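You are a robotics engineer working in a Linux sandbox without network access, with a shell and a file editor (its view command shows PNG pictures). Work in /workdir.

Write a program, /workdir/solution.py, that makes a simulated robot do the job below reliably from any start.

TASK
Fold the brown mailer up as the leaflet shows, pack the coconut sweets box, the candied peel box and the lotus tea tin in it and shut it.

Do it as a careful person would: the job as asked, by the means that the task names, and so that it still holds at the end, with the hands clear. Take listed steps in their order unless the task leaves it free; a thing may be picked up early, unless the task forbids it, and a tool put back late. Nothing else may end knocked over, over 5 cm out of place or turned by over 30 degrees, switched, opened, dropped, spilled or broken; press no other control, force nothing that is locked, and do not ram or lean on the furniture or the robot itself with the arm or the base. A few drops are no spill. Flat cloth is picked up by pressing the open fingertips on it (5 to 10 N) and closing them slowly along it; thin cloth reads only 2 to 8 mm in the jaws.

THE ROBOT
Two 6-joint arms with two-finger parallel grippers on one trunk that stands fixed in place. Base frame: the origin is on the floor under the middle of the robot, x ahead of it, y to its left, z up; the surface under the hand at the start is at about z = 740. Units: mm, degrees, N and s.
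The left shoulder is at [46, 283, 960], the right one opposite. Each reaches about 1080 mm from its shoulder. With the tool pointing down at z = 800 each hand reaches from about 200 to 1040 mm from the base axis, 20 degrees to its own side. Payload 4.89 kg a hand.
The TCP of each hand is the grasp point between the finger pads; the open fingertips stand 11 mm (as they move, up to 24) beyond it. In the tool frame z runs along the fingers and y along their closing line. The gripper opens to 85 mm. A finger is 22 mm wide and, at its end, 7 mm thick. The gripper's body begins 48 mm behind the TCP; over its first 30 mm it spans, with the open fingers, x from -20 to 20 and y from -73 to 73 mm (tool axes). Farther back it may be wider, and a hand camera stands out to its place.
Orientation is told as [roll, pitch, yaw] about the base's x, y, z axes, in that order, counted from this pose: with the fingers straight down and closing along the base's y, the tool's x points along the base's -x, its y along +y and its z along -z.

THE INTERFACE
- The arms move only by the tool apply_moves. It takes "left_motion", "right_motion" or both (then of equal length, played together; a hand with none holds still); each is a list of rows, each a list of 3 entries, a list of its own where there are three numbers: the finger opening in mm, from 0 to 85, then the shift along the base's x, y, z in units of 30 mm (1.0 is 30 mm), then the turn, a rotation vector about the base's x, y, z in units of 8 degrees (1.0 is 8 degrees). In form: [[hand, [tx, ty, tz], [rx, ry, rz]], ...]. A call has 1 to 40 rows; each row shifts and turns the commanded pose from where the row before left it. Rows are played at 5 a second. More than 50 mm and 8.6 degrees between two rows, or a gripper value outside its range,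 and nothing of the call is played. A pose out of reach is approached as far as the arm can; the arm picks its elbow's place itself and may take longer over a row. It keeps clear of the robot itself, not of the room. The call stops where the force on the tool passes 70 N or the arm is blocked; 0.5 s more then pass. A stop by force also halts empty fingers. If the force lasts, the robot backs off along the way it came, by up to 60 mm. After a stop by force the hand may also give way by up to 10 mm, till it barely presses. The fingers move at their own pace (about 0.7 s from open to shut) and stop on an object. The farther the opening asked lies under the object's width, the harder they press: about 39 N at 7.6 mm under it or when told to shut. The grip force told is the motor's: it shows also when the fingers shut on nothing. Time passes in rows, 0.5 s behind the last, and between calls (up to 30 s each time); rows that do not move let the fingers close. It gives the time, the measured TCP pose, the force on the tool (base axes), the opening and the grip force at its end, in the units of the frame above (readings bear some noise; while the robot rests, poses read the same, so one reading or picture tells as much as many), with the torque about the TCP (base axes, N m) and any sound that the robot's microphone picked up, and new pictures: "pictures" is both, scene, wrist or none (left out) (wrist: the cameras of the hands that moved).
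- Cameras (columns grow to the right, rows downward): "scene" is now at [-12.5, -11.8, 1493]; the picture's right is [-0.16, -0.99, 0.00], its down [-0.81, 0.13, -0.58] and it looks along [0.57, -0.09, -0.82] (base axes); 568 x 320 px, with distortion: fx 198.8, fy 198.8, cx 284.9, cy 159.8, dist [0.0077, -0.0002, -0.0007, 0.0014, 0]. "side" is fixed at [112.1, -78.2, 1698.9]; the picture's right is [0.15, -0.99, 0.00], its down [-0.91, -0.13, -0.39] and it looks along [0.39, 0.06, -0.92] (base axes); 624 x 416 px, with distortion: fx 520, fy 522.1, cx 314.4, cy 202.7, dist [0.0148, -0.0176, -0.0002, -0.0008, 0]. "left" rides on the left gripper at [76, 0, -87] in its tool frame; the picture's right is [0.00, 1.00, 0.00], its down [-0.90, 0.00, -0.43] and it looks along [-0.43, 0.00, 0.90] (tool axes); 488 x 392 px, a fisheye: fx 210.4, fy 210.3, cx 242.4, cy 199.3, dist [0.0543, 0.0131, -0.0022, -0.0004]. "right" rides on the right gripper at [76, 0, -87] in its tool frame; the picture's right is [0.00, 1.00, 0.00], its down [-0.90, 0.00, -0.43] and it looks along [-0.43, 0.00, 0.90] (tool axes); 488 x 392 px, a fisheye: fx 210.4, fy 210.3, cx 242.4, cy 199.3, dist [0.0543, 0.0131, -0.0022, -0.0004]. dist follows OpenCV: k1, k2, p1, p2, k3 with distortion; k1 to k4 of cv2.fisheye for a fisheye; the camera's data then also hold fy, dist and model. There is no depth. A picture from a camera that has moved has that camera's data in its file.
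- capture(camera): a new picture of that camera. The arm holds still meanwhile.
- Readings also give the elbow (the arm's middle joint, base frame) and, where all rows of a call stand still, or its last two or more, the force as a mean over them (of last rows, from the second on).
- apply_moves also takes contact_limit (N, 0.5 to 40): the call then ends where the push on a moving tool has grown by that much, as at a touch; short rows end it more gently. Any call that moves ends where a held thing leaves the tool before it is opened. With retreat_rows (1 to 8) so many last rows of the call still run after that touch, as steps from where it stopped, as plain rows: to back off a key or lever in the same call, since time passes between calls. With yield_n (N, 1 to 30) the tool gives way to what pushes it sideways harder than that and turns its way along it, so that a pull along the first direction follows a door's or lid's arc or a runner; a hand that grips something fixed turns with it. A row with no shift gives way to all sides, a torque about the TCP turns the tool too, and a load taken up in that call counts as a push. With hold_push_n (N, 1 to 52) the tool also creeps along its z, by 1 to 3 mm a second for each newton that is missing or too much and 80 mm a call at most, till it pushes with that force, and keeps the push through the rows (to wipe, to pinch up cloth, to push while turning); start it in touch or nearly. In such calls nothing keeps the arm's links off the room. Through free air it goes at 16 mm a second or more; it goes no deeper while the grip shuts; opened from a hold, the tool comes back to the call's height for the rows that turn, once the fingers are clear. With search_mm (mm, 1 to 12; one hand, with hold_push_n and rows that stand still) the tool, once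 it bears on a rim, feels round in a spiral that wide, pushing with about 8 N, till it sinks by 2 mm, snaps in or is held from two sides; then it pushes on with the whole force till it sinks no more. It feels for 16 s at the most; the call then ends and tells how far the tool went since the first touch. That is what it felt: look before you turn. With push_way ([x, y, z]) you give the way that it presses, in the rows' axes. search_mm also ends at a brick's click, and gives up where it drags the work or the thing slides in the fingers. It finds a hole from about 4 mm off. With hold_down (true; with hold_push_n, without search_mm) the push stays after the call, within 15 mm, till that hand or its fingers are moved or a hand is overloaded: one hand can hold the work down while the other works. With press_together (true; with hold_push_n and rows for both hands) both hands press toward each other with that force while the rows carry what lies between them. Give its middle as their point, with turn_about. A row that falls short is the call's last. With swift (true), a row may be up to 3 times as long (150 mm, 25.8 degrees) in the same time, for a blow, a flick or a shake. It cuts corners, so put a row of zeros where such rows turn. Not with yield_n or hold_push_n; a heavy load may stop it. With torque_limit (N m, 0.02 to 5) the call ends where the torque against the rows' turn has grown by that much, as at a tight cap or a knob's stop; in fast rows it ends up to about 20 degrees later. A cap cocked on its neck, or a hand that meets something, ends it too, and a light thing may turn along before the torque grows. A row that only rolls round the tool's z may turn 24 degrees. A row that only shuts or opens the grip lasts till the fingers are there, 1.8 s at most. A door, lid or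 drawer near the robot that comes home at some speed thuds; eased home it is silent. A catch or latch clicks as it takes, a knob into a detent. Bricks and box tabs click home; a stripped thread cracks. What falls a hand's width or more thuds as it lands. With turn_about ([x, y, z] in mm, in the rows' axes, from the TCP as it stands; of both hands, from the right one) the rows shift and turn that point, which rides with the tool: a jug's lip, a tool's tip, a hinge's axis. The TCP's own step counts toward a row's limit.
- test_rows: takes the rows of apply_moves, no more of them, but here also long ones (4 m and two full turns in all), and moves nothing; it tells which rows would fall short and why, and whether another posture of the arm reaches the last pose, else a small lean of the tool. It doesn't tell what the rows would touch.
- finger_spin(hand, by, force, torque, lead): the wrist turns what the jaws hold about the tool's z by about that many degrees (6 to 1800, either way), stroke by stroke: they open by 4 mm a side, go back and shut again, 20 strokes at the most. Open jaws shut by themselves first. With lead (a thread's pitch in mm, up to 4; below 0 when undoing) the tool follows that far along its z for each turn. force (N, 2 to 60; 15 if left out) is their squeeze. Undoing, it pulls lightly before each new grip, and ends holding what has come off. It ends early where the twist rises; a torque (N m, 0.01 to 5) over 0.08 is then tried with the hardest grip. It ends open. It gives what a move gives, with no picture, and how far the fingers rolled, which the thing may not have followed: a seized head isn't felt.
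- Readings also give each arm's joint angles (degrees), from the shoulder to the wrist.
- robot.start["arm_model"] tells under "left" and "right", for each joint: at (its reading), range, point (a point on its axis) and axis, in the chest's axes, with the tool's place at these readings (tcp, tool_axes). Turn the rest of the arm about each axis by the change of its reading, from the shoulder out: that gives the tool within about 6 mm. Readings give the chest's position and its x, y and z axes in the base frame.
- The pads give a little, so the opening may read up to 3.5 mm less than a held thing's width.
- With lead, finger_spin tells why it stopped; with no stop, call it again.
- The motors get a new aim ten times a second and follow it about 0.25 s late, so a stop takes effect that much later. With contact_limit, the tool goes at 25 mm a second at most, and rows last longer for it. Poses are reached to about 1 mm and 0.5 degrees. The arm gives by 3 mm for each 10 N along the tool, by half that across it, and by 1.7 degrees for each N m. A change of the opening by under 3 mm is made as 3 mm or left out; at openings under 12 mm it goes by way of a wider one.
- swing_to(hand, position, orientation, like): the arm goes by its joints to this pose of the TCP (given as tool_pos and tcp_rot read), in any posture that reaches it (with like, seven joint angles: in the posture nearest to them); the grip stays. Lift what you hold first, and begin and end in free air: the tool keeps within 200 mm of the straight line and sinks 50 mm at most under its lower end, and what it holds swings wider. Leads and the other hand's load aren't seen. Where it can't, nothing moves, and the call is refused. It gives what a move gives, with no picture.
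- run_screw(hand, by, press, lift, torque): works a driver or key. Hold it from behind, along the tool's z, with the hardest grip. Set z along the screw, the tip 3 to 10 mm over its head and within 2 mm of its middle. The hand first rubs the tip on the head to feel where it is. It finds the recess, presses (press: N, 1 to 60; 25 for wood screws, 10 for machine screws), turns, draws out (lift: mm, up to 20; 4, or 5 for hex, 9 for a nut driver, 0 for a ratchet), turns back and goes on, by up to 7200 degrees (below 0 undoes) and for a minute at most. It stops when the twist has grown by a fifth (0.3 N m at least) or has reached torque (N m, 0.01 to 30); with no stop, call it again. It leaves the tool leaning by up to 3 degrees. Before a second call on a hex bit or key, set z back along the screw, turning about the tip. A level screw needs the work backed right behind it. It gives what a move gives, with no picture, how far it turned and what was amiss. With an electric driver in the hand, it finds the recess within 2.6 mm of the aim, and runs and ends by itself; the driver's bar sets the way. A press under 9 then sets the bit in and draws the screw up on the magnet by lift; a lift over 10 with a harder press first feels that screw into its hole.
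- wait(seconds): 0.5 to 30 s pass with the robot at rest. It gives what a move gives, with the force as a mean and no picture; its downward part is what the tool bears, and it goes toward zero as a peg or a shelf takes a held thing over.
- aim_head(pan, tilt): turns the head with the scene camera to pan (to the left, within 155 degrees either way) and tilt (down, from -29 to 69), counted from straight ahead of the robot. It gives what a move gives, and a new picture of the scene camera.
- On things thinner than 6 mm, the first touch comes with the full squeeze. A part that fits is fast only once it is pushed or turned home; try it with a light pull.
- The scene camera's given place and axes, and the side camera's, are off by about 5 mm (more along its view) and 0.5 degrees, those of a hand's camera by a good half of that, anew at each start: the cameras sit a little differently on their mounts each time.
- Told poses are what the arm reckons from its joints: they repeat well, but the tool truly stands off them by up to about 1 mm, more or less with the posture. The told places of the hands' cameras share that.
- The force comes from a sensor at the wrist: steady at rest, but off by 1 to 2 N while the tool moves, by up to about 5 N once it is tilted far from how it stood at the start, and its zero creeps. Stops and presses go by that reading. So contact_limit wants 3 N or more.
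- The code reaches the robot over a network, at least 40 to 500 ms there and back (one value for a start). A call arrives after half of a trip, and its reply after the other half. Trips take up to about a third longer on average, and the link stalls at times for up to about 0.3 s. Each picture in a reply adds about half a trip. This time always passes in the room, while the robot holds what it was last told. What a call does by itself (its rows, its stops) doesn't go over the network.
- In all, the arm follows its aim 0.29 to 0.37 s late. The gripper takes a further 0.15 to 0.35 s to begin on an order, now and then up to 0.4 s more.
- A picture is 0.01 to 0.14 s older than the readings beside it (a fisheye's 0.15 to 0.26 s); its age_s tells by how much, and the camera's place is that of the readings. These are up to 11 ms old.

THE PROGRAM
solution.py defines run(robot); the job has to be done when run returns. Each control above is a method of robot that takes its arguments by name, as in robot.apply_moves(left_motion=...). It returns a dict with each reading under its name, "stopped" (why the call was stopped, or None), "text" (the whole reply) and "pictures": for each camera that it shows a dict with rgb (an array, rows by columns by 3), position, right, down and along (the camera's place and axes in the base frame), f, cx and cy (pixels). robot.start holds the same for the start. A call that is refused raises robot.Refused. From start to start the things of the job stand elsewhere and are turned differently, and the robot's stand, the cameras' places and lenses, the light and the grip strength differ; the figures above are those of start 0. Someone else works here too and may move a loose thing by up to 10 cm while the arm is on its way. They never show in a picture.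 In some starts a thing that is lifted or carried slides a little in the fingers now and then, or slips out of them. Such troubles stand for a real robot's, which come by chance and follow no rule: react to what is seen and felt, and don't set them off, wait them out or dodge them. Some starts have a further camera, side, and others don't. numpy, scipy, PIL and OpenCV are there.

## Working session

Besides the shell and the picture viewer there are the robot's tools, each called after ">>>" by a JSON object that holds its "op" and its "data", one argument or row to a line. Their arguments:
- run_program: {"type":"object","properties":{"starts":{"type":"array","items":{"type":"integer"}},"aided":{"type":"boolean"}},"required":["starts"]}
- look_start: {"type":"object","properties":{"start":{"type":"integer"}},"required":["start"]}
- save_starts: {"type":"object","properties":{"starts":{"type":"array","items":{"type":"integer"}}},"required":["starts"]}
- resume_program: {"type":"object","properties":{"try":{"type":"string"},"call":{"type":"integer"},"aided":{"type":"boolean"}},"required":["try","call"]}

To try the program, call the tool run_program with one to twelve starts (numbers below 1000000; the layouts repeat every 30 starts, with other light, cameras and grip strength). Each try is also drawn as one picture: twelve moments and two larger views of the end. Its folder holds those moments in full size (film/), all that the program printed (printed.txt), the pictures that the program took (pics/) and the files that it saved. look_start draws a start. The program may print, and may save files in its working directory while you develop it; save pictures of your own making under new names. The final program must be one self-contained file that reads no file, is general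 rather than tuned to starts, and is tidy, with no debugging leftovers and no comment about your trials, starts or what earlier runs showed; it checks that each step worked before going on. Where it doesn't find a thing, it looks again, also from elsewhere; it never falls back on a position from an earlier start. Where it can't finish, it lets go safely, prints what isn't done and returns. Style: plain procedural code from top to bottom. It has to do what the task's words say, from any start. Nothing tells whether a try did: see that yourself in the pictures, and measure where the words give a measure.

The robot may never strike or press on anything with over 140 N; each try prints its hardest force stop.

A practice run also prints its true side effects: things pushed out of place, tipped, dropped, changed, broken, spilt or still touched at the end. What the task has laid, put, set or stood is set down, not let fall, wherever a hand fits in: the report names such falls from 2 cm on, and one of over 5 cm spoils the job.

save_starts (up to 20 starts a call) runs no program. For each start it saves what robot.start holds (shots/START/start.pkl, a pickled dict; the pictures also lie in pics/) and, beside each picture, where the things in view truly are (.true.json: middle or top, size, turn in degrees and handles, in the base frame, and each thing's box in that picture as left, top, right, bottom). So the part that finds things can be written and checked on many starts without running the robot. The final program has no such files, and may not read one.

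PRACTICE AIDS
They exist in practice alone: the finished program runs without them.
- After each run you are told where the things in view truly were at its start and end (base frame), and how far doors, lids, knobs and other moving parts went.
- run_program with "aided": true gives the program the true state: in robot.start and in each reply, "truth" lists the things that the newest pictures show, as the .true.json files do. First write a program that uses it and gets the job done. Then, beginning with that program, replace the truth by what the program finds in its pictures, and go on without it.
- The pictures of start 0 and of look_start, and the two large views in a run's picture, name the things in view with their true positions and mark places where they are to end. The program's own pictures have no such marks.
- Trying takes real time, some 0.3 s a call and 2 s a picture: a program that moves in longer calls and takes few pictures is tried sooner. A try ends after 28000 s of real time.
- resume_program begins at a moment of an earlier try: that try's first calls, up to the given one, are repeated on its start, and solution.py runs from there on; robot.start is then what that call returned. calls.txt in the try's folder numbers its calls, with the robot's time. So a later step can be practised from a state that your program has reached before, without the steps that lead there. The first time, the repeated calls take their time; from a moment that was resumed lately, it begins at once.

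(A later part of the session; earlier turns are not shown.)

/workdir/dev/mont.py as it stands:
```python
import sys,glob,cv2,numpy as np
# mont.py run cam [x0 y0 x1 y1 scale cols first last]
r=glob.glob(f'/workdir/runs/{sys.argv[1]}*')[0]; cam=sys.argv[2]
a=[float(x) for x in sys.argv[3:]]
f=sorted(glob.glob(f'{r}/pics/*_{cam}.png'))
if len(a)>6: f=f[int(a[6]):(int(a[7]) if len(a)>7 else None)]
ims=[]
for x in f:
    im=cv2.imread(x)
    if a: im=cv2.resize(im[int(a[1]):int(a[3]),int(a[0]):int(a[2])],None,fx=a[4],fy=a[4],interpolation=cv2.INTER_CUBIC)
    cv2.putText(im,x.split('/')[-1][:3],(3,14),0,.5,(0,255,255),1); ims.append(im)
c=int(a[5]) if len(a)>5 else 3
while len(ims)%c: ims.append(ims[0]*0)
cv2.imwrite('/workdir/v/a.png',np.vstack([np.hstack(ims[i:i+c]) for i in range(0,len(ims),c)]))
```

```bash
cd /workdir && ls && cat dev/base1.py && cat dev/last.sh
```

```text
dev
pics
runs
shots
solution.py
start0
v
import numpy as np, cv2, json, pickle, time
from scipy.spatial.transform import Rotation as Rot
R0 = np.diag([-1.0, 1.0, -1.0])
HANDS=('left','right')
def rpy(r): return Rot.from_euler('xyz', r, degrees=True).as_matrix() @ R0
def rot(ax, a): return Rot.from_euler(ax, a, degrees=True).as_matrix()
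class S: pass
def sync(r=None):
    r = r or S.last
    S.cmd = {h: (np.array(r[h+'_tool_pos'], float), rpy(r[h+'_tcp_rot']), min(85,max(0,r[h+'_finger_gap']))) for h in HANDS}
def truth():
    return {t['name'].replace('brown mailer ',''):t for t in S.last.get('truth',[])}
def init(robot):
    S.robot = robot; S.last = robot.start; sync()
    S.o=np.zeros(3); S.M=np.eye(3)
def frame(x,y,a):
    S.o=np.array([x,y,740.0]); S.M=rot('z',a)
def W(p): return S.o+S.M@np.array(p,float)
def L(p): return S.M.T@(np.array(p,float)-S.o)
def between(a,b,step,turn,n=1):
    rv=Rot.from_matrix(b[1]@a[1].T).as_rotvec(degrees=True)
    return max(n,int(np.ceil(np.linalg.norm(b[0]-a[0])/step)),int(np.ceil(np.linalg.norm(rv)/turn)))
def blend(a,b,s):
    rv=Rot.from_matrix(b[1]@a[1].T).as_rotvec()
    return (a[0]+(b[0]-a[0])*s,Rot.from_rotvec(rv*s).as_matrix()@a[1],b[2])
def go(step=45, turn=8.4, **kw):
    """left/right: list of (p,R,g[,rows]) in the mailer frame"""
    tg = {h: kw.pop(h) for h in HANDS if h in kw}
    tg = {h: (v if isinstance(v,list) else [v]) for h,v in tg.items()}
    path=[]; prev={h:S.cmd[h] for h in tg}
    for i in range(max(len(v) for v in tg.values())):
        w={h:v[min(i,len(v)-1)] for h,v in tg.items()}
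        nxt={h:(W(x[0]),S.M@x[1],x[2]) for h,x in w.items()}
        n=max(between(prev[h],nxt[h],step,turn,w[h][3] if len(w[h])>3 and i<len(tg[h]) else 1) for h in tg)
        path+=[{h:blend(prev[h],nxt[h],k/n) for h in tg} for k in range(1,n+1)]
        prev=nxt
    pic=kw.pop('pictures',None)
    while path:
        n=max(between(S.cmd[h],path[0][h],49,8.55) for h in tg)
        path=[{h:blend(S.cmd[h],path[0][h],k/n) for h in tg} for k in range(1,n)]+path
        rows={h:[] for h in tg}
        for w in path[:40]:
            for h in tg:
                a,b=S.cmd[h],w[h]
                rows[h].append([float(b[2]),((b[0]-a[0])/30).tolist(),(Rot.from_matrix(b[1]@a[1].T).as_rotvec(degrees=True)/8).tolist()])
                S.cmd[h]=b
        k=dict(kw)
        if pic and len(path)<=40: k['pictures']=pic
        S.last = S.robot.apply_moves(**{h+'_motion':r for h,r in rows.items()},**k)
        why=S.last['stopped']
        if not why:
            for h in tg:
                if h+' hand out of reach' in S.last['text']:
                    print('SHORT',[l for l in S.last['text'].split('\n') if 'out of reach' in l])
                    S.cmd[h]=(np.array(S.last[h+'_tool_pos'], float), rpy(S.last[h+'_tcp_rot']), S.cmd[h][2])
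            path=path[40:]; continue
        print('STOP',why[:60])
        for h in tg: S.cmd[h]=(np.array(S.last[h+'_tool_pos'], float), rpy(S.last[h+'_tcp_rot']), S.cmd[h][2])
        if 'left the tool' not in why: break
        path=path[min(int(why.split('row ')[1].split()[0]),len(path))-1:]
    return S.last
def short(n): return ''.join(w[0] for w in n.split()).upper()
def log(tag=''):
    r=S.last; s=f"[{tag}] t={r['t']}"
    for h in HANDS:
        s+=f" {h[0]}:{np.round(L(r[h+'_tool_pos']),1).tolist()} F{np.round(S.M.T@np.array(r[h+'_contact_force']),1).tolist()} g{r[h+'_finger_gap']}"
    T=truth()
    s+='\n      '+' '.join(f"{short(n)}={t['now']:.0f}" for n,t in sorted(T.items()) if 'now' in t)
    if 'brown mailer' in T:
        t=T['brown mailer']; s+=f" M={t['centre']},{t['yaw']},{t['tilt']}"
    for l in r['text'].split('\n'):
        if any(k in l for k in ('sound','click','thud','heard','short')): s+='\n      '+l
    print(s)
def snap(cam='side'):
    return S.robot.capture(camera=cam)
def run(robot):
    import sys,traceback
    sys.stdout=open('log.txt','w')
    try:
        init(robot); main(robot)
    except Exception:
        print(traceback.format_exc())
    sys.stdout.close(); sys.stdout=sys.__stdout__
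def Rzy(z,x):
    z=np.array(z,float); z/=np.linalg.norm(z); x=np.array(x,float); x=x-z*(x@z); x/=np.linalg.norm(x)
    return np.column_stack([x,np.cross(z,x),z])
def tframe():
    t=truth()['brown mailer']; frame(t['centre'][0],t['centre'][1],t['yaw']+90)
def tipoff(g):
    return 11+np.sqrt(57.5**2-(37-(85.4-g)/2)**2)-44
def at(p,R,g=0,loc=(0,0,0),n=1):
    """pose that puts the point loc (tool axes, from the middle of the tip) at p"""
    return (np.array(p,float)-R@(np.array(loc,float)+[0,0,tipoff(g)]),R,g,n)
def hinge_moment(h,o,ax):
    r=S.last; F=np.array(r[h+'_contact_force']); M=np.array(r[h+'_moment'])
    return float((M+np.cross((np.array(r[h+'_tool_pos'])-W(o))/1000,F))@(S.M@np.array(ax,float)))
def brief(tag,h,names,o=None,ax=None):
    T=truth(); r=S.last
    s=f"[{tag}] {h[0]}:{np.round(L(r[h+'_tool_pos']),1).tolist()} F{np.round(S.M.T@np.array(r[h+'_contact_force']),1).tolist()} "
    if o is not None: s+=f"M={hinge_moment(h,o,ax):.3f} "
    A={short(n):t['now'] for n,t in T.items() if 'now' in t}
    s+=' '.join(f"{n}={A.get(n)}" for n in names.split())
    t=T.get('brown mailer')
    if t: s+=f" {t['centre']},{t['yaw']},{t['tilt']}"
    print(s)
def hold(n=3):
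    go(**{h:(L(S.cmd[h][0]),S.M.T@S.cmd[h][1],S.cmd[h][2],n) for h in HANDS})
def cs(a): return np.cos(np.radians(a)),np.sin(np.radians(a))
def ori(lu=0,lv=0,yaw=0): return rot('y',lu)@rot('x',-lv)@rot('z',yaw)@R0
def P(p,lu=0,lv=0,yaw=0,g=0,loc=(0,0,0),n=1): return at(p,ori(lu,lv,yaw),g,loc,n)
def here(h): return (L(S.cmd[h][0]),S.M.T@S.cmd[h][1],S.cmd[h][2],1)
def sh(w,du=0,dv=0,dz=0,g=None,n=1): return (w[0]+[du,dv,dz],w[1],w[2] if g is None else g,n)
def upto(w,z): return (np.array([w[0][0],w[0][1],z]),w[1],w[2],1)
def A3(tag,names=''):
    T=truth(); r=S.last
    s=f"[{tag}] t={r['t']:.0f} "+' '.join(f"{h[0]}F{np.round(S.M.T@np.array(r[h+'_contact_force'])).astype(int).tolist()}" for h in HANDS)+' '
    A={short(n):t['now'] for n,t in T.items() if 'now' in t}
    s+=' '.join(f"{n}={A[n]:.0f}" for n in (names.split() or sorted(A)) if n in A)
    t=T.get('brown mailer')
    if t: s+=f" M{np.round(L(t['centre'])).astype(int).tolist()} a{t['yaw']+90:.0f} tilt{t['tilt']}"
    for l in r['text'].split('\n'):
        if any(k in l for k in ('sound','click','thud','heard','short')): s+=' | '+l
    print(s.replace(', ',','))
cd /workdir; r=$(ls -d runs/* | tail -1); echo $(date +%H:%M) $r; cut -c1-220 $r/log.txt | tail -${N:-70}; [ $# -gt 0 ] && python3 dev/mont.py $(basename $r) "$@"; true
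```

```bash
cd /workdir && for i in 1 2 3 4 5 6; do echo "#### s$i"; cat dev/s$i.py; done; tail -30 solution.py
```

```text
#### s1
def two(z,v=125): return {h:P((0,s*v,z)) for h,s in(('left',1),('right',-1))}
def slide(x,y,a=0):
    tframe(); go(**two(60))
    for i in range(3):
        tframe()
        if abs(S.o[0]-x)<3 and abs(S.o[1]-y)<10 and abs(truth()['brown mailer']['yaw']+90-a)<2: break
        go(**two(10)); go(**two(0.3),step=6)
        frame(x,y,a)
        go(**two(0.3),step=3.5,turn=1.5); go(**two(20),step=6); A3('slid','x')
    tframe()
def lidpose(a):
    c,s=cs(a); off=np.interp(a,[8,15,75,105,148],[24,28,22,14,7])
    R=rot('z',np.interp(a,[60,110],[22,0]))@ori(0,-np.interp(a,[100,150],[45,15]),-90)
    p=np.array([49,-63,1.4])+169*np.array([c,0,s])+off*np.array([s,0,-c]); p[2]=max(p[2],12)
    return at(p,R,0)
def backwall(edge):
    SS=lambda z,lean,n=1:P((-93.5,25,z),lean,0,-90,85,(0,-42.5,0) ,n)
    H=lambda z,n=1:P((-8,25,z),4,0,-90,85,(0,42.5,0),n)
    print(SS(0,0)[0],H(0)[0])
    go(left=[SS(40,-20),SS(12,-20)],right=[sh(lidpose(8),20,-60,40),sh(lidpose(8),20,-50,0)])
    lever=edge+93.5
    go(left=SS(2.8-lever*.29,-21),step=4); A3('seesaw','FW')
    go(right=lidpose(8),step=20); A3('under','FW')
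    go(left=[SS(2.8-lever*.15,-9,4),H(-6,5)]); A3('hold','FW BW L RLW')
    go(right=[lidpose(b) for b in list(range(20,91,10))],step=20); A3('top','BW L TF RLW')
    go(right=[lidpose(b) for b in list(range(80,39,-10))],step=20); A3('back','BW L TF RLW')
    F=lambda z:P((0,168,z),0,15,-90,60,(11,0,0))
    go(left=[H(30),F(30),F(12)]); go(left=F(-5),step=6); A3('flap','BW L TF RLW')
    go(right=[lidpose(b) for b in range(50,121,10)],step=16); A3('up','BW L TF RLW')
    def D(a,r):
        c,s=cs(a); return P(np.array([49,-40,1.4])+r*np.array([c,0,s])+1.4*np.array([s,0,-c]),15,0,-90,0,(0,-7,0))
    go(right=[lidpose(130),D(130,150),D(132,100),D(134,44)],step=16); A3('slid','BW L TF RBE')
    for a in (146,152,158):
        go(right=D(a,44),step=4); A3(f'top{a}','BW L TF RBE LBE')
    S.last=S.robot.wait(seconds=5); A3('top','BW L TF RBE')
    go(right=[D(140,44),D(120,50),D(120,120),sh(D(100,150),0,0,0),D(75,150)],step=20); A3('back','BW L TF RBE')
    go(right=[sh(here('right'),20,-130,30)],left=F(60)); A3('free')
def frontwall(s):
    a,b=('left','right')[::s]
    H=lambda z:P((10,52*s,z),-17,0,0,50,(11,0,0))
    def B(t,lu=None):
        c,sn=cs(t); d=np.array([-c,0,sn]); n=np.array([-sn,0,-c]); hinge=np.array([-49,-60*s,1.4])
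        R=ori(np.interp(t,[0,60,140],[-18,-25,-35]),0,175*s)
        p=hinge+53.3*d+1.4*n+np.interp(t,[0,65],[16,13])*R[:,2] if t<65 else hinge+41*d+1.4*n
        return at(p,R,0,(11,0,0))
    go(**{a:[P((-30,180*s,200),0,0,0,50),P((-30,180*s,200),0,0,0,50),H(60),H(12)],b:[P((-30,-180*s,150),0,0,-60*s if s>0 else 100*s),P((-60,-180*s,100),0,0,90*s),P((-110,-100*s,50),-15,0,175*s),sh(B(0),-15,0,40)]})
    go(**{a:H(-8),b:sh(B(0),-7,0,-2)},step=10); A3('hold','FW')
    go(**{b:[B(x) for x in range(0,61,10)]},step=6)
    go(**{b:[B(x) for x in list(range(70,141,10))+[147]]},step=8); A3('top','FW LFE RFE')
    S.last=S.robot.wait(seconds=8)
    go(**{b:[B(x) for x in range(130,69,-10)]},step=10); A3('back','FW')
    go(**{b:sh(here(b),-20,0,60),a:H(70)},step=20); A3('free')
#### s2
def park(h,z=200):
    s=1 if h=='left' else -1
    w=here(h); go(**{h:[upto(w,max(w[0][2],140)),P((-30,230*s,z),0,0,0,w[2])]})
def GW(s,z=19,g=0,du=0): return P((-49+du,-50*s,z),0,-22*s,90*s,g)[:2]+(g,1)
def grab(s):
    """the hand of the far side takes the front wall"""
    a='right' if s>0 else 'left'
    base=GW(s)
    go(**{a:[sh(base,-4,-25*s,70,g=34),sh(base,-4,0,0,g=34)]},step=30)
    go(**{a:[sh(base,-2,0,0,g=0),sh(base,0,0,0,g=0,n=2)]}); A3(f'grab {S.last[a+"_finger_gap"]}','FW')
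def letgo(s):
    a='right' if s>0 else 'left'
    base=GW(s)
    go(**{a:[sh(base,0,0,0,g=34),sh(base,-4,0,0,g=34),sh(base,-4,-25*s,70,g=34)]},step=30); A3('letgo')
def ears(s):
    b='left' if s>0 else 'right'
    N='L' if s>0 else 'R'
    def BE(a,u,v,z=16): return P((u,v*s,z),np.interp(a,[45,110],[0,-20]),np.interp(a,[90,150],[38,25])*s,-90*s)
    def FE(a,u,v,z=16): return P((u,v*s,z),0,np.interp(a,[90,150],[30,15])*s,0)
    back=[(0,79,118),(20,63,124),(45,40,120),(70,27,111),(90,20,100),(110,18,89),(130,19,77),(150,26,65),(160,32,61)]
    front=[(0,-61,118),(20,-53,120),(45,-39,119),(70,-27,109),(90,-22,98),(110,-17,92),(130,-14,81),(150,-18,68),(160,-24,62)]
    go(**{b:[BE(0,90,190,90),BE(0,90,170,30),BE(0,90,118)]},step=30); A3('at',f'{N}BE BW')
    go(**{b:[BE(*x) for x in back[:7]]+[BE(140,22,70)]},step=6); A3('be',f'{N}BE BW FW')
    S.last=S.robot.wait(seconds=3); A3('held',f'{N}BE BW')
    go(**{b:[BE(*x) for x in back[6:3:-1]]+[BE(80,15,125,25),BE(80,0,160,80)]},step=12); A3('free',f'{N}BE BW')
    go(**{b:[FE(0,-76,150,80),FE(0,-76,118)]},step=30)
    go(**{b:[FE(*x) for x in front[:8]]},step=6); A3(f'fe',f'{N}FE {N}BE FW')
    S.last=S.robot.wait(seconds=3); A3('held',f'{N}FE')
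    go(**{b:[FE(*x) for x in front[6:3:-1]]+[FE(80,-22,125,25),FE(80,-22,160,80)]},step=12); A3('free',f'{N}FE {N}BE BW')
def carry(s,x,y):
    a='right' if s>0 else 'left'
    frame(x,y,0); go(**{a:sh(GW(s),0,0,.5)},step=15); go(**{a:GW(s)}); A3('carried','FW BW')
#### s3
def rolled(w,s,a):
    Q=rot('x',-a*s); o=np.array([0,93*s,1.4])
    return (o+Q@(w[0]-o),Q@w[1],w[2],1)
def setlid(s,top=93,T=5):
    b='left' if s>0 else 'right'
    def B(a):
        c,sn=cs(a); return P(np.array([49,55*s,1.4])+170*np.array([c,0,sn])+1.4*np.array([sn,0,-c]),30,0,-90*s,0,(0,-7*s,0))
    go(**{b:[P((60,180*s,200),0,0,-45*s),P((130,140*s,220),30,0,-90*s),sh(B(70),0,0,50),B(70)]})
    go(**{b:[B(a) for a in (80,88,top)]},step=15); S.last=S.robot.wait(seconds=T); A3(f'held {T}','BW L')
    go(**{b:[B(a) for a in (84,72)]},step=15); A3('rel','BW L')
    go(**{b:[P((130,140*s,220),30,0,-90*s),P((60,200*s,200),0,0,-45*s)]})
def sidewall(s,set=True):
    a,b=('right','left')[::s]; N='L' if s>0 else 'R'; names=f'{N}OW {N}WT {N}IW BW {N}BE {N}FE'
    def F(v,z,g,lean,which,n=1):
        """inner edge of the outer (1) or the inner (-1) fingertip at v, z"""
        return P((0,v*s,z),0,lean*s,0,g,(0,which*s*g/2,0),n)
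    def lift(t,deep=15):
        c,sn=cs(t); lean=np.interp(t,[0,25,90],[42,28,10]); lc,ls=cs(lean)
        return F(93+114.5*c+1.4*sn-deep*ls,1.4+114.5*sn-1.4*c-deep*lc,30,lean,1)
    def face(t,r):
        wt=min(t*.68,90); c,sn=cs(t); wc,ws=cs(wt)
        return 93-7*ws-r*sn+1.4*c, 54.9+7*wc+r*c+1.4*sn
    def over(t):
        v,z=face(t,34); return F(v-3*cs(t)[1],z,30,np.interp(t,[0,90],[10,0]),1)
    r0=10
    first=rolled(lift(0),-s,r0)
    go(**{a:rolled(GW(s),-s,r0),b:[sh(first,0,15*s,70)]},step=30); 
    go(**{b:sh(first,0,15*s,-5)},step=30);A3('at',names)
    go(**{b:[rolled(lift(t),-s,r0*(1-t/30)) for t in (0,10,20,30)],a:[rolled(GW(s),-s,r0*(1-t/30)) for t in (0,10,20,30)]},step=8); A3('l30',names)
    go(**{b:[lift(t) for t in range(40,91,10)]},step=12); A3('l90',names)
    go(**{b:[over(x) for x in range(15,106,15)]},step=8); A3(f'over',names)
    S.last=S.robot.wait(seconds=3)
    go(**{b:[over(x) for x in (75,45)]+[F(100,105,30,10,1),F(150,115,30,25,1)]},step=15); A3('rest',names)
    if set: setlid(s)
    go(**{b:[F(150,115,58,45,-1),F(150,85,58,45,-1)]},step=30); A3('again',names)
    go(**{b:[F(125,86,58,45,-1),F(93,90,58,45,-1),F(*face(50,36),58,45,-1)]},step=10); A3('t50',names)
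    for t,r,lean,g in ((70,36,40,58),(90,36,33,58),(105,37,22,52),(120,39,12,46),(135,42,4,40),(150,45,0,33)):
        v,z=face(t,r); go(**{b:F(v,z,g,lean,-1,3)},step=8); A3(f't{t} {S.last[b+"_finger_gap"]} {S.last[b+"_grip_force"]}',names)
    for g,z in ((24,13),(17,13.5),(11,14),(4,14)):
        go(**{b:F(94.6-max(g,10)/2-g/2,z,g,0,-1,4)}); A3(f'g{g} {S.last[b+"_finger_gap"]} {S.last[b+"_grip_force"]}',names)
    go(**{b:[P((0,89.5*s,14),0,0,0,30,n=5),P((0,89.5*s,80),0,0,0,30)]},step=20); A3('free',names)
#### s4
def pick(h,c,yaw,w,off,lean):
    c=L(c); R=rot('z',yaw)@ori(-lean,0,0); c=c+rot('z',yaw)@np.array([off,0,0])
    G=lambda z,g,n=1:at((c[0],c[1],z),R,w)[:2]+(g,n)
    z=2+11*cs(lean)[1]
    go(**{h:[G(150,w+20),G(40,w+20)]}); go(**{h:G(z,w+20)},step=15); go(**{h:G(z,0,2)}); A3(f'pick {S.last[h+"_finger_gap"]}','x')
    go(**{h:G(45,0)},step=15); where(); return z
def place(h,u,v,w,z,lean):
    s=1 if h=='left' else -1
    G=lambda u,v,z,g,n=1:P((u,v,z),-lean,0,0,w)[:2]+(g,n)
    go(**{h:G(-30,200*s,60,0)},step=25)
    go(**{h:[G(-25,150*s,78,0),G(u-14,v,78,0),G(u,v,66,0),G(u,v,z+16,0)]},step=20); where()
    go(**{h:G(u,v,z+1.5,0)},step=4,contact_limit=4); A3('down','BW L'); where()
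    w0=here(h); go(**{h:sh(w0,g=w+7,n=2)}); go(**{h:[G(u,v,60,w+7),G(u-10,v,85,w+7)]},step=25); A3('placed','BW L')
def nudge(h,u,v0,v1,lean):
    G=lambda v,z,n=1:P((u,v,z),-lean,0,0,0,n=n)
    go(**{h:[G(v0,70,4),G(v0,17)]},step=20); go(**{h:G(v1,17)},step=6); go(**{h:[G(v1-np.sign(v1)*6,17),G(v0,85)]},step=20,pictures='wrist'); where()
def where():
    print('   ',' '.join(f"{n[:4]}{np.round(L(t['centre'])).astype(int).tolist()},{t['yaw']:.0f},{t['tilt']}" for n,t in truth().items() if 'box' in n or 'tin' in n))
def pack():
    z=pick('right',[658,-246,752],20,44,0,20); place('right',20,-26,44,z,20); nudge('right',20,12,-21,20); go(right=P((-30,-230,200),0,0,0))
    z=pick('left',[439,266,751],29,36,0,10); place('left',3,30,36,z,10); nudge('left',3,-4,28,10); go(left=P((-30,230,200),0,0,0))
    z=pick('right',[508,-287,750],-131,36,-16,10); place('right',-13,-5,36,z,10); snap('right')
    go(right=P((-30,-230,200),0,0,0),pictures='both'); where()
#### s5
def TOP(s,z=130,g=0,n=1): return P((50,-30*s,z),0,-18*s,90*s,0)[:2]+(g,n)
def wing(s):
    a,b=('right','left')[::s]; N='L' if s>0 else 'R'; names=f'{N}LW BW L TF'
    up=sh(TOP(s,g=44),0,-25*s,78)
    def F(t,r=34,z=108):
        c,sn=cs(t); n=np.array([c,sn*s,0]); R=ori(np.interp(t,[0,90,150],[0,-12,-20]),np.interp(t,[0,90,150],[28,20,5])*s,0)
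        m=R.T@n; reach=11*abs(m[0])+7*abs(m[1])
        return at(np.array([50-r*sn,(82+r*c)*s,z])+n*(1.4+reach),R,0)
    go(**{a:[P((0,-170*s,230),0,0,45*s,44),up],b:[P((40,200*s,200),0,10*s,0),sh(F(0),24,25*s,50)]})
    go(**{a:TOP(s,g=44),b:sh(F(0),24,0,0)},step=25); go(**{a:TOP(s,n=2)}); A3(f'top {S.last[a+"_finger_gap"]}',names)
    for ts in ((0,15,30,45),(60,75,90),(105,120,135),(150,),(162,)):
        go(**{b:[F(t) for t in ts]},step=7); A3(f'w{ts[-1]}',names)
    snap(b)
    S.last=S.robot.wait(seconds=6); A3('held',names)
    go(**{b:[F(t) for t in (140,115,90,80)]+[sh(F(80),-20,50*s,60)]},step=12); A3('free',names)
    go(**{a:TOP(s,g=44,n=2)}); go(**{a:up,b:P((-30,230*s,230))},step=30); A3('free',names)
#### s6
def pitched(w,a,o):
    Q=rot('y',-a); o=np.array(o,float)
    return (o+Q@(w[0]-o),Q@w[1],w[2],1)
def touch(p,n,R):
    m=R.T@n; return at(np.array(p,float)+n*(1.4+11*abs(m[0])+7*abs(m[1])),R,0)
def tuck(s):
    """s: side of the hand that works"""
    a,b=('right','left')[::s]; names='TF L BW LLW RLW'
    K=(49.5,0,149)
    grip=TOP(-s,z=161)
    go(**{b:[P((0,170*s,240),0,0,-45*s,34),sh(grip,0,15*s,50,g=34)],a:P((-70,-200*s,140),0,0,90*s,34)}); grab(s)
    go(**{b:sh(grip,g=34)},step=25); go(**{b:sh(grip,n=2)}); A3(f'pinch {S.last[b+"_finger_gap"]}',names)
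    go(**{b:[sh(pitched(grip,x,K),x*.25,0,-x*x*.0003) for x in (10,20,30,40,50,55)]},turn=4); A3('pitched',names)
    S.last=S.robot.wait(seconds=3)
    go(**{b:[pitched(grip,x,K) for x in (45,38)]},turn=4); w=here(b); go(**{b:sh(w,g=30,n=2)})
    w=here(b); go(**{b:[sh(w,*(-55*w[1][:,2])),P((20,60*s,235),0,15*s,-45*s,0)]},step=25); A3('let',names)
    def T(f,r=34):
        c,sn=cs(f); n=np.array([c,0,sn])
        return touch(np.array([49.5-r*sn,25*s,149+r*c]),n,ori(np.clip(90-f,-35,25),12*s,0))
    go(**{b:[sh(T(25),10,0,35),T(25)]},step=25)
    for fs in ((35,45,60),(75,90),(105,120),(135,140)):
        go(**{b:[T(f) for f in fs]},step=6); A3(f't{fs[-1]}',names)
    S.last=S.robot.wait(seconds=5); A3('held',names)
    go(**{b:[T(f) for f in (120,100,75)]+[sh(T(75),0,20*s,30)]},step=12); A3('free',names); letgo(s); snap('side')
def shut(s):
    a,b=('right','left')[::s]; names='TF L BW FW LLW RLW'
    def C(t,dz):
        c,sn=cs(t); return P((49.5-95.5*sn,40*s,53.4+95.5*c+2+dz),0,0,0,0)
    def D(t,r):
        c,sn=cs(t); return touch((49.5-r*sn,40*s,53.4+r*c),np.array([c,0,sn]),ori(15,12*s,0))
    G=lambda u,z:P((u,-40*s,z),-15,-12*s,0,0,(-11,0,0))
    go(**{b:C(0,12),a:sh(G(-95,84),-20,-110*s,70)},step=25); go(**{b:C(0,-4)},step=4); A3('press',names)
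    for ts in (((10,-4),(20,-3)),((30,-1),(40,0)),((50,0),(55,0))):
        go(**{b:[C(*x) for x in ts]},step=6); A3(f'c{ts[-1][0]}',names)
    go(**{b:[D(55,85),D(55,50)]},step=6,turn=4); A3('slid',names); snap('side')
    go(**{a:[G(-95,100),G(-80,84)]},step=25); go(**{a:[G(-58,79),G(-47,73),G(-39,71)]},step=5); A3('guide',names); snap(a)
    go(**{b:[D(60,50),D(65,50)]},step=3); A3('in',names)
    go(**{b:[D(70,50),D(74,50)],a:[G(-44,71),G(-60,71)]},step=3); A3('in',names);snap(a)
    go(**{b:[D(80,50),D(86,50),D(90,50)],a:[G(-80,100)]},step=5); A3('shut',names)
    go(**{a:[P((-36,-30*s,80),-10,-12*s,0),P((-36,-30*s,62),-10,-12*s,0)]},step=15); go(**{a:P((-36,-30*s,53),-10,-12*s,0)},step=3); A3('home',names)
    S.last=S.robot.wait(seconds=3)
    go(**{a:sh(here(a),0,0,30),b:sh(here(b),0,0,30)},step=10); A3('off',names)
    go(**{a:P((-30,-230*s,200)),b:P((-30,230*s,200))}); S.last=S.robot.wait(seconds=10); A3('end'); snap('side')
    def T(f,r=34):
        c,sn=cs(f); n=np.array([c,0,sn])
        return touch(np.array([49.5-r*sn,25*s,149+r*c]),n,ori(np.clip(90-f,-35,25),12*s,0))
    go(**{b:[sh(T(25),10,0,35),T(25)]},step=25)
    for fs in ((35,45,60),(75,90),(105,120),(135,140)):
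        go(**{b:[T(f) for f in fs]},step=6); A3(f't{fs[-1]}',names)
    S.last=S.robot.wait(seconds=5); A3('held',names)
    go(**{b:[T(f) for f in (120,100,75)]+[sh(T(75),0,20*s,30)]},step=12); A3('free',names); letgo(s); snap('side')
def shut(s):
    a,b=('right','left')[::s]; names='TF L BW FW LLW RLW'
    def C(t,dz):
        c,sn=cs(t); return P((49.5-95.5*sn,40*s,53.4+95.5*c+2+dz),0,0,0,0)
    def D(t,r):
        c,sn=cs(t); return touch((49.5-r*sn,40*s,53.4+r*c),np.array([c,0,sn]),ori(15,12*s,0))
    G=lambda u,z:P((u,-40*s,z),-15,-12*s,0,0,(-11,0,0))
    go(**{b:C(0,12),a:sh(G(-95,84),-20,-110*s,70)},step=25); go(**{b:C(0,-4)},step=4); A3('press',names)
    for ts in (((10,-4),(20,-3)),((30,-1),(40,0)),((50,0),(55,0))):
        go(**{b:[C(*x) for x in ts]},step=6); A3(f'c{ts[-1][0]}',names)
    go(**{b:[D(55,85),D(55,50)]},step=6,turn=4); A3('slid',names); snap('side')
    go(**{a:[G(-95,100),G(-80,84)]},step=25); go(**{a:[G(-58,79),G(-47,73),G(-39,71)]},step=5); A3('guide',names); snap(a)
    go(**{b:[D(60,50),D(65,50)]},step=3); A3('in',names)
    go(**{b:[D(70,50),D(74,50)],a:[G(-44,71),G(-60,71)]},step=3); A3('in',names);snap(a)
    go(**{b:[D(80,50),D(86,50),D(90,50)],a:[G(-80,100)]},step=5); A3('shut',names)
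    go(**{a:[P((-36,-30*s,80),-10,-12*s,0),P((-36,-30*s,62),-10,-12*s,0)]},step=15); go(**{a:P((-36,-30*s,53),-10,-12*s,0)},step=3); A3('home',names)
    S.last=S.robot.wait(seconds=3)
    go(**{a:sh(here(a),0,0,30),b:sh(here(b),0,0,30)},step=10); A3('off',names)
    go(**{a:P((-30,-230*s,200)),b:P((-30,230*s,200))}); S.last=S.robot.wait(seconds=10); A3('end'); snap('side')
def main(robot):
    frame(426,60,0)
    wing(1); wing(-1); tuck(1); shut(1)
```

```bash
cd /workdir && cat runs/033/log.txt | cut -c1-200; sed -n '118,190p' runs/033/calls.txt | cut -c1-100 | awk '{printf "%s | ", $0} END {print ""}'; ls runs/033 runs/033/pics
```

```text
cat: runs/033/log.txt: No such file or directory
sed: can't read runs/033/calls.txt: No such file or directory
ls: cannot access 'runs/033': No such file or directory
ls: cannot access 'runs/033/pics': No such file or directory
```

View /workdir/start0/pics/000_side.png

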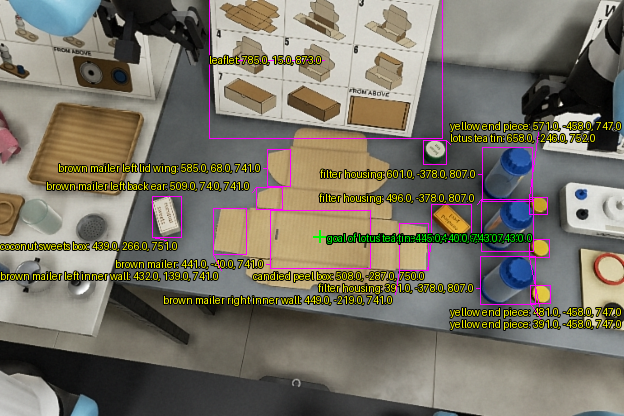

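```bash
cd /workdir && ls runs | tail -8; r=$(ls -d runs/* | tail -1); cat $r/log.txt | cut -c1-200; sed -n '118,190p' $r/calls.txt | cut -c1-60 | awk '{printf "%s | ", $0} END {print ""}'; ls $r $r/pics
```

```text
026_start0
027_start0
028_start0
029_start0
030_start0
031_start0
032_start0
033_start0
[top 2.8] t=301 lF[0,0,1] rF[-1,-1,0] LLW=-8 BW=89 L=0 TF=-0 M[-1,0,2] a0 tilt0
[w45] t=304 lF[3,0,0] rF[-4,-1,0] LLW=37 BW=89 L=0 TF=0 M[-3,-1,2] a1 tilt0
[w90] t=306 lF[2,2,0] rF[-2,-2,0] LLW=91 BW=89 L=0 TF=0 M[-2,-1,2] a0 tilt0
[w135] t=308 lF[1,2,0] rF[0,-2,0] LLW=134 BW=89 L=0 TF=0 M[-1,0,2] a0 tilt0
[w150] t=309 lF[0,2,0] rF[0,-2,0] LLW=149 BW=89 L=0 TF=0 M[-1,0,2] a0 tilt0
[w162] t=310 lF[1,2,-1] rF[0,-1,0] LLW=162 BW=90 L=0 TF=0 M[-1,0,2] a0 tilt0
[held] t=316 lF[0,1,-1] rF[0,-1,0] LLW=162 BW=90 L=0 TF=0 M[-1,0,2] a0 tilt0
[free] t=320 lF[1,-1,0] rF[-1,0,0] LLW=96 BW=90 L=0 TF=0 M[-1,0,2] a0 tilt0
[free] t=323 lF[0,0,0] rF[-1,0,0] LLW=96 BW=90 L=0 TF=0 M[-1,0,1] a0 tilt0
[top 2.8] t=331 lF[0,0,1] rF[-1,-1,0] RLW=8 BW=90 L=0 TF=0 M[-1,0,1] a0 tilt0
[w45] t=334 lF[-2,-1,0] rF[2,-1,0] RLW=37 BW=90 L=0 TF=0 M[-2,1,2] a-1 tilt0
[w90] t=336 lF[-1,1,1] rF[0,-2,0] RLW=89 BW=90 L=0 TF=0 M[-1,1,2] a-1 tilt0
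[w135] t=338 lF[0,1,1] rF[-1,-2,0] RLW=130 BW=90 L=0 TF=0 M[0,1,2] a0 tilt0
[w150] t=339 lF[0,1,1] rF[-1,-2,0] RLW=146 BW=90 L=0 TF=0 M[0,1,2] a0 tilt0
[w162] t=340 lF[1,1,0] rF[-2,-1,0] RLW=158 BW=90 L=0 TF=0 M[0,1,2] a0 tilt0
[held] t=346 lF[1,0,0] rF[-1,-1,1] RLW=158 BW=90 L=0 TF=0 M[0,0,2] a0 tilt0
[free] t=350 lF[0,0,0] rF[0,0,0] RLW=93 BW=90 L=0 TF=0 M[0,0,2] a0 tilt0
[free] t=353 lF[0,-1,0] rF[0,0,0] RLW=93 BW=90 L=0 TF=0 M[0,0,1] a0 tilt0
[grab 3.2] t=361 lF[0,0,1] rF[-2,-1,3] FW=89 M[-1,-4,2] a0 tilt1
[pinch 3.2] t=364 lF[8,2,2] rF[-9,-3,1] TF=4 L=-1 BW=87 LLW=96 RLW=97 M[-3,-3,2] a1 tilt1
[pitched] t=368 lF[0,2,2] rF[2,-2,2] TF=61 L=-3 BW=87 LLW=96 RLW=93 M[0,-4,2] a0 tilt0
[let] t=378 lF[0,-1,0] rF[-1,0,0] TF=33 L=-4 BW=88 LLW=96 RLW=93 M[-1,-4,2] a0 tilt0
[t60] t=383 lF[2,0,5] rF[-4,-1,0] TF=69 L=-4 BW=88 LLW=96 RLW=92 M[-2,-3,2] a0 tilt0
[t90] t=384 lF[3,-1,4] rF[-3,-1,0] TF=94 L=-3 BW=88 LLW=96 RLW=92 M[-1,-3,2] a0 tilt0
[t120] t=386 lF[1,0,3] rF[-1,1,1] TF=117 L=-3 BW=88 LLW=96 RLW=92 M[-1,-4,2] a0 tilt0
[t140] t=387 lF[0,0,2] rF[0,1,2] TF=129 L=-4 BW=88 LLW=95 RLW=92 M[-1,-4,2] a0 tilt0
[held] t=393 lF[0,1,2] rF[0,1,1] TF=129 L=-4 BW=88 LLW=95 RLW=92 M[-1,-4,2] a0 tilt0
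[free] t=396 lF[-1,-1,0] rF[-1,-1,0] TF=75 L=-4 BW=88 LLW=95 RLW=92 M[-1,-4,2] a0 tilt0
[letgo] t=398 lF[-1,-1,1] rF[-1,0,-1] BW=89 FW=90 L=-1 LIW=99 LLW=95 LWT=80 RIW=97 RLW=92 ROW=90 RWT=82 TF=75 M[4,-6,1] a3 tilt0
[press] t=403 lF[0,1,12] rF[-1,0,0] TF=94 L=-1 BW=89 FW=90 LLW=95 RLW=92 M[4,-6,3] a3 tilt1
[c20] t=405 lF[0,-3,13] rF[-1,0,0] TF=87 L=14 BW=91 FW=90 LLW=95 RLW=92 M[4,-6,1] a3 tilt0
[c40] t=407 lF[0,-1,5] rF[-1,0,0] TF=77 L=37 BW=91 FW=90 LLW=95 RLW=92 M[9,-4,1] a3 tilt0
[c55] t=408 lF[0,-1,4] rF[-1,0,0] TF=75 L=53 BW=91 FW=90 LLW=95 RLW=92 M[13,0,1] a2 tilt0
[slid] t=412 lF[-1,-1,3] rF[0,0,0] TF=75 L=62 BW=91 FW=90 LLW=95 RLW=92 M[22,0,1] a1 tilt0
[guide] t=416 lF[-1,-1,2] rF[-2,0,1] TF=77 L=62 BW=91 FW=90 LLW=95 RLW=92 M[21,0,1] a1 tilt0
[in] t=418 lF[0,-2,4] rF[-1,0,1] TF=75 L=68 BW=91 FW=90 LLW=95 RLW=92 M[18,2,1] a1 tilt0
[in] t=420 lF[0,-2,4] rF[0,0,0] TF=75 L=76 BW=91 FW=90 LLW=95 RLW=92 M[17,6,1] a1 tilt0
[shut] t=423 lF[2,1,12] rF[0,0,0] TF=59 L=84 BW=92 FW=91 LLW=95 RLW=92 M[17,6,1] a1 tilt0
[home] t=426 lF[2,-2,9] rF[-4,-2,16] TF=44 L=86 BW=92 FW=92 LLW=95 RLW=92 M[17,6,1] a1 tilt0
[off] t=431 lF[-1,-1,0] rF[-2,0,1] TF=61 L=71 BW=91 FW=91 LLW=95 RLW=92 M[17,6,1] a1 tilt0
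[end] t=444 lF[0,0,0] rF[0,0,0] LIW=99 LLW=95 LOW=90 LWT=80 RIW=97 RLW=92 ROW=90 RWT=82 M[21,4,1] a4 tilt0
118 291.2 s apply_moves | 119 292.9 s apply_moves | 120 293.0 s capture | 121 293.1 s capture | 122 297.3 s apply_moves | 123 298.9 s apply_moves | 124 300.8 s apply_moves | 125 303.6 s apply_moves | 126 305.5 s apply_moves | 127 307.5 s apply_moves | 128 308.6 s apply_moves | 129 309.8 s apply_moves | 130 309.9 s capture | 131 316.5 s wait | 132 320.0 s apply_moves | 133 321.8 s apply_moves | 134 323.3 s apply_moves | 135 327.5 s apply_moves | 136 329.1 s apply_moves | 137 330.8 s apply_moves | 138 333.6 s apply_moves | 139 335.5 s apply_moves | 140 337.5 s apply_moves | 141 338.6 s apply_moves | 142 339.8 s apply_moves | 143 339.9 s capture | 144 346.5 s wait | 145 350.0 s apply_moves | 146 351.8 s apply_moves | 147 353.4 s apply_moves | 148 357.5 s apply_moves | 149 359.9 s apply_moves | 150 361.2 s apply_moves | 151 362.6 s apply_moves | 152 364.4 s apply_moves | 153 368.5 s apply_moves | 154 372.1 s wait | 155 373.8 s apply_moves | 156 375.4 s apply_moves | 157 378.4 s apply_moves | 158 380.9 s apply_moves | 159 382.9 s apply_moves | 160 384.4 s apply_moves | 161 386.0 s apply_moves | 162 387.3 s apply_moves | 163 392.9 s wait | 164 395.9 s apply_moves | 165 398.2 s apply_moves | 166 398.3 s capture | 167 401.3 s apply_moves | 168 402.8 s apply_moves | 169 404.8 s apply_moves | 170 406.7 s apply_moves | 171 408.5 s apply_moves | 172 411.5 s apply_moves | 173 411.5 s capture | 174 413.5 s apply_moves | 175 416.3 s apply_moves | 176 416.4 s capture | 177 417.9 s apply_moves | 178 420.3 s apply_moves | 179 420.4 s capture | 180 423.2 s apply_moves | 181 425.1 s apply_moves | 182 426.5 s apply_moves | 183 430.1 s wait | 184 431.4 s apply_moves | 185 433.5 s apply_moves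 | 186 444.1 s wait | 187 444.1 s capture | 
runs/033_start0:
calls.txt
film
film.png
log.txt
pics
printed.txt
solution.py

runs/033_start0/pics:
157_scene.json
157_scene.png
167_left.json
167_left.png
181_right.json
181_right.png
207_side.json
207_side.png
214_side.json
214_side.png
218_right.json
218_right.png
221_right.json
221_right.png
230_side.json
230_side.png
```

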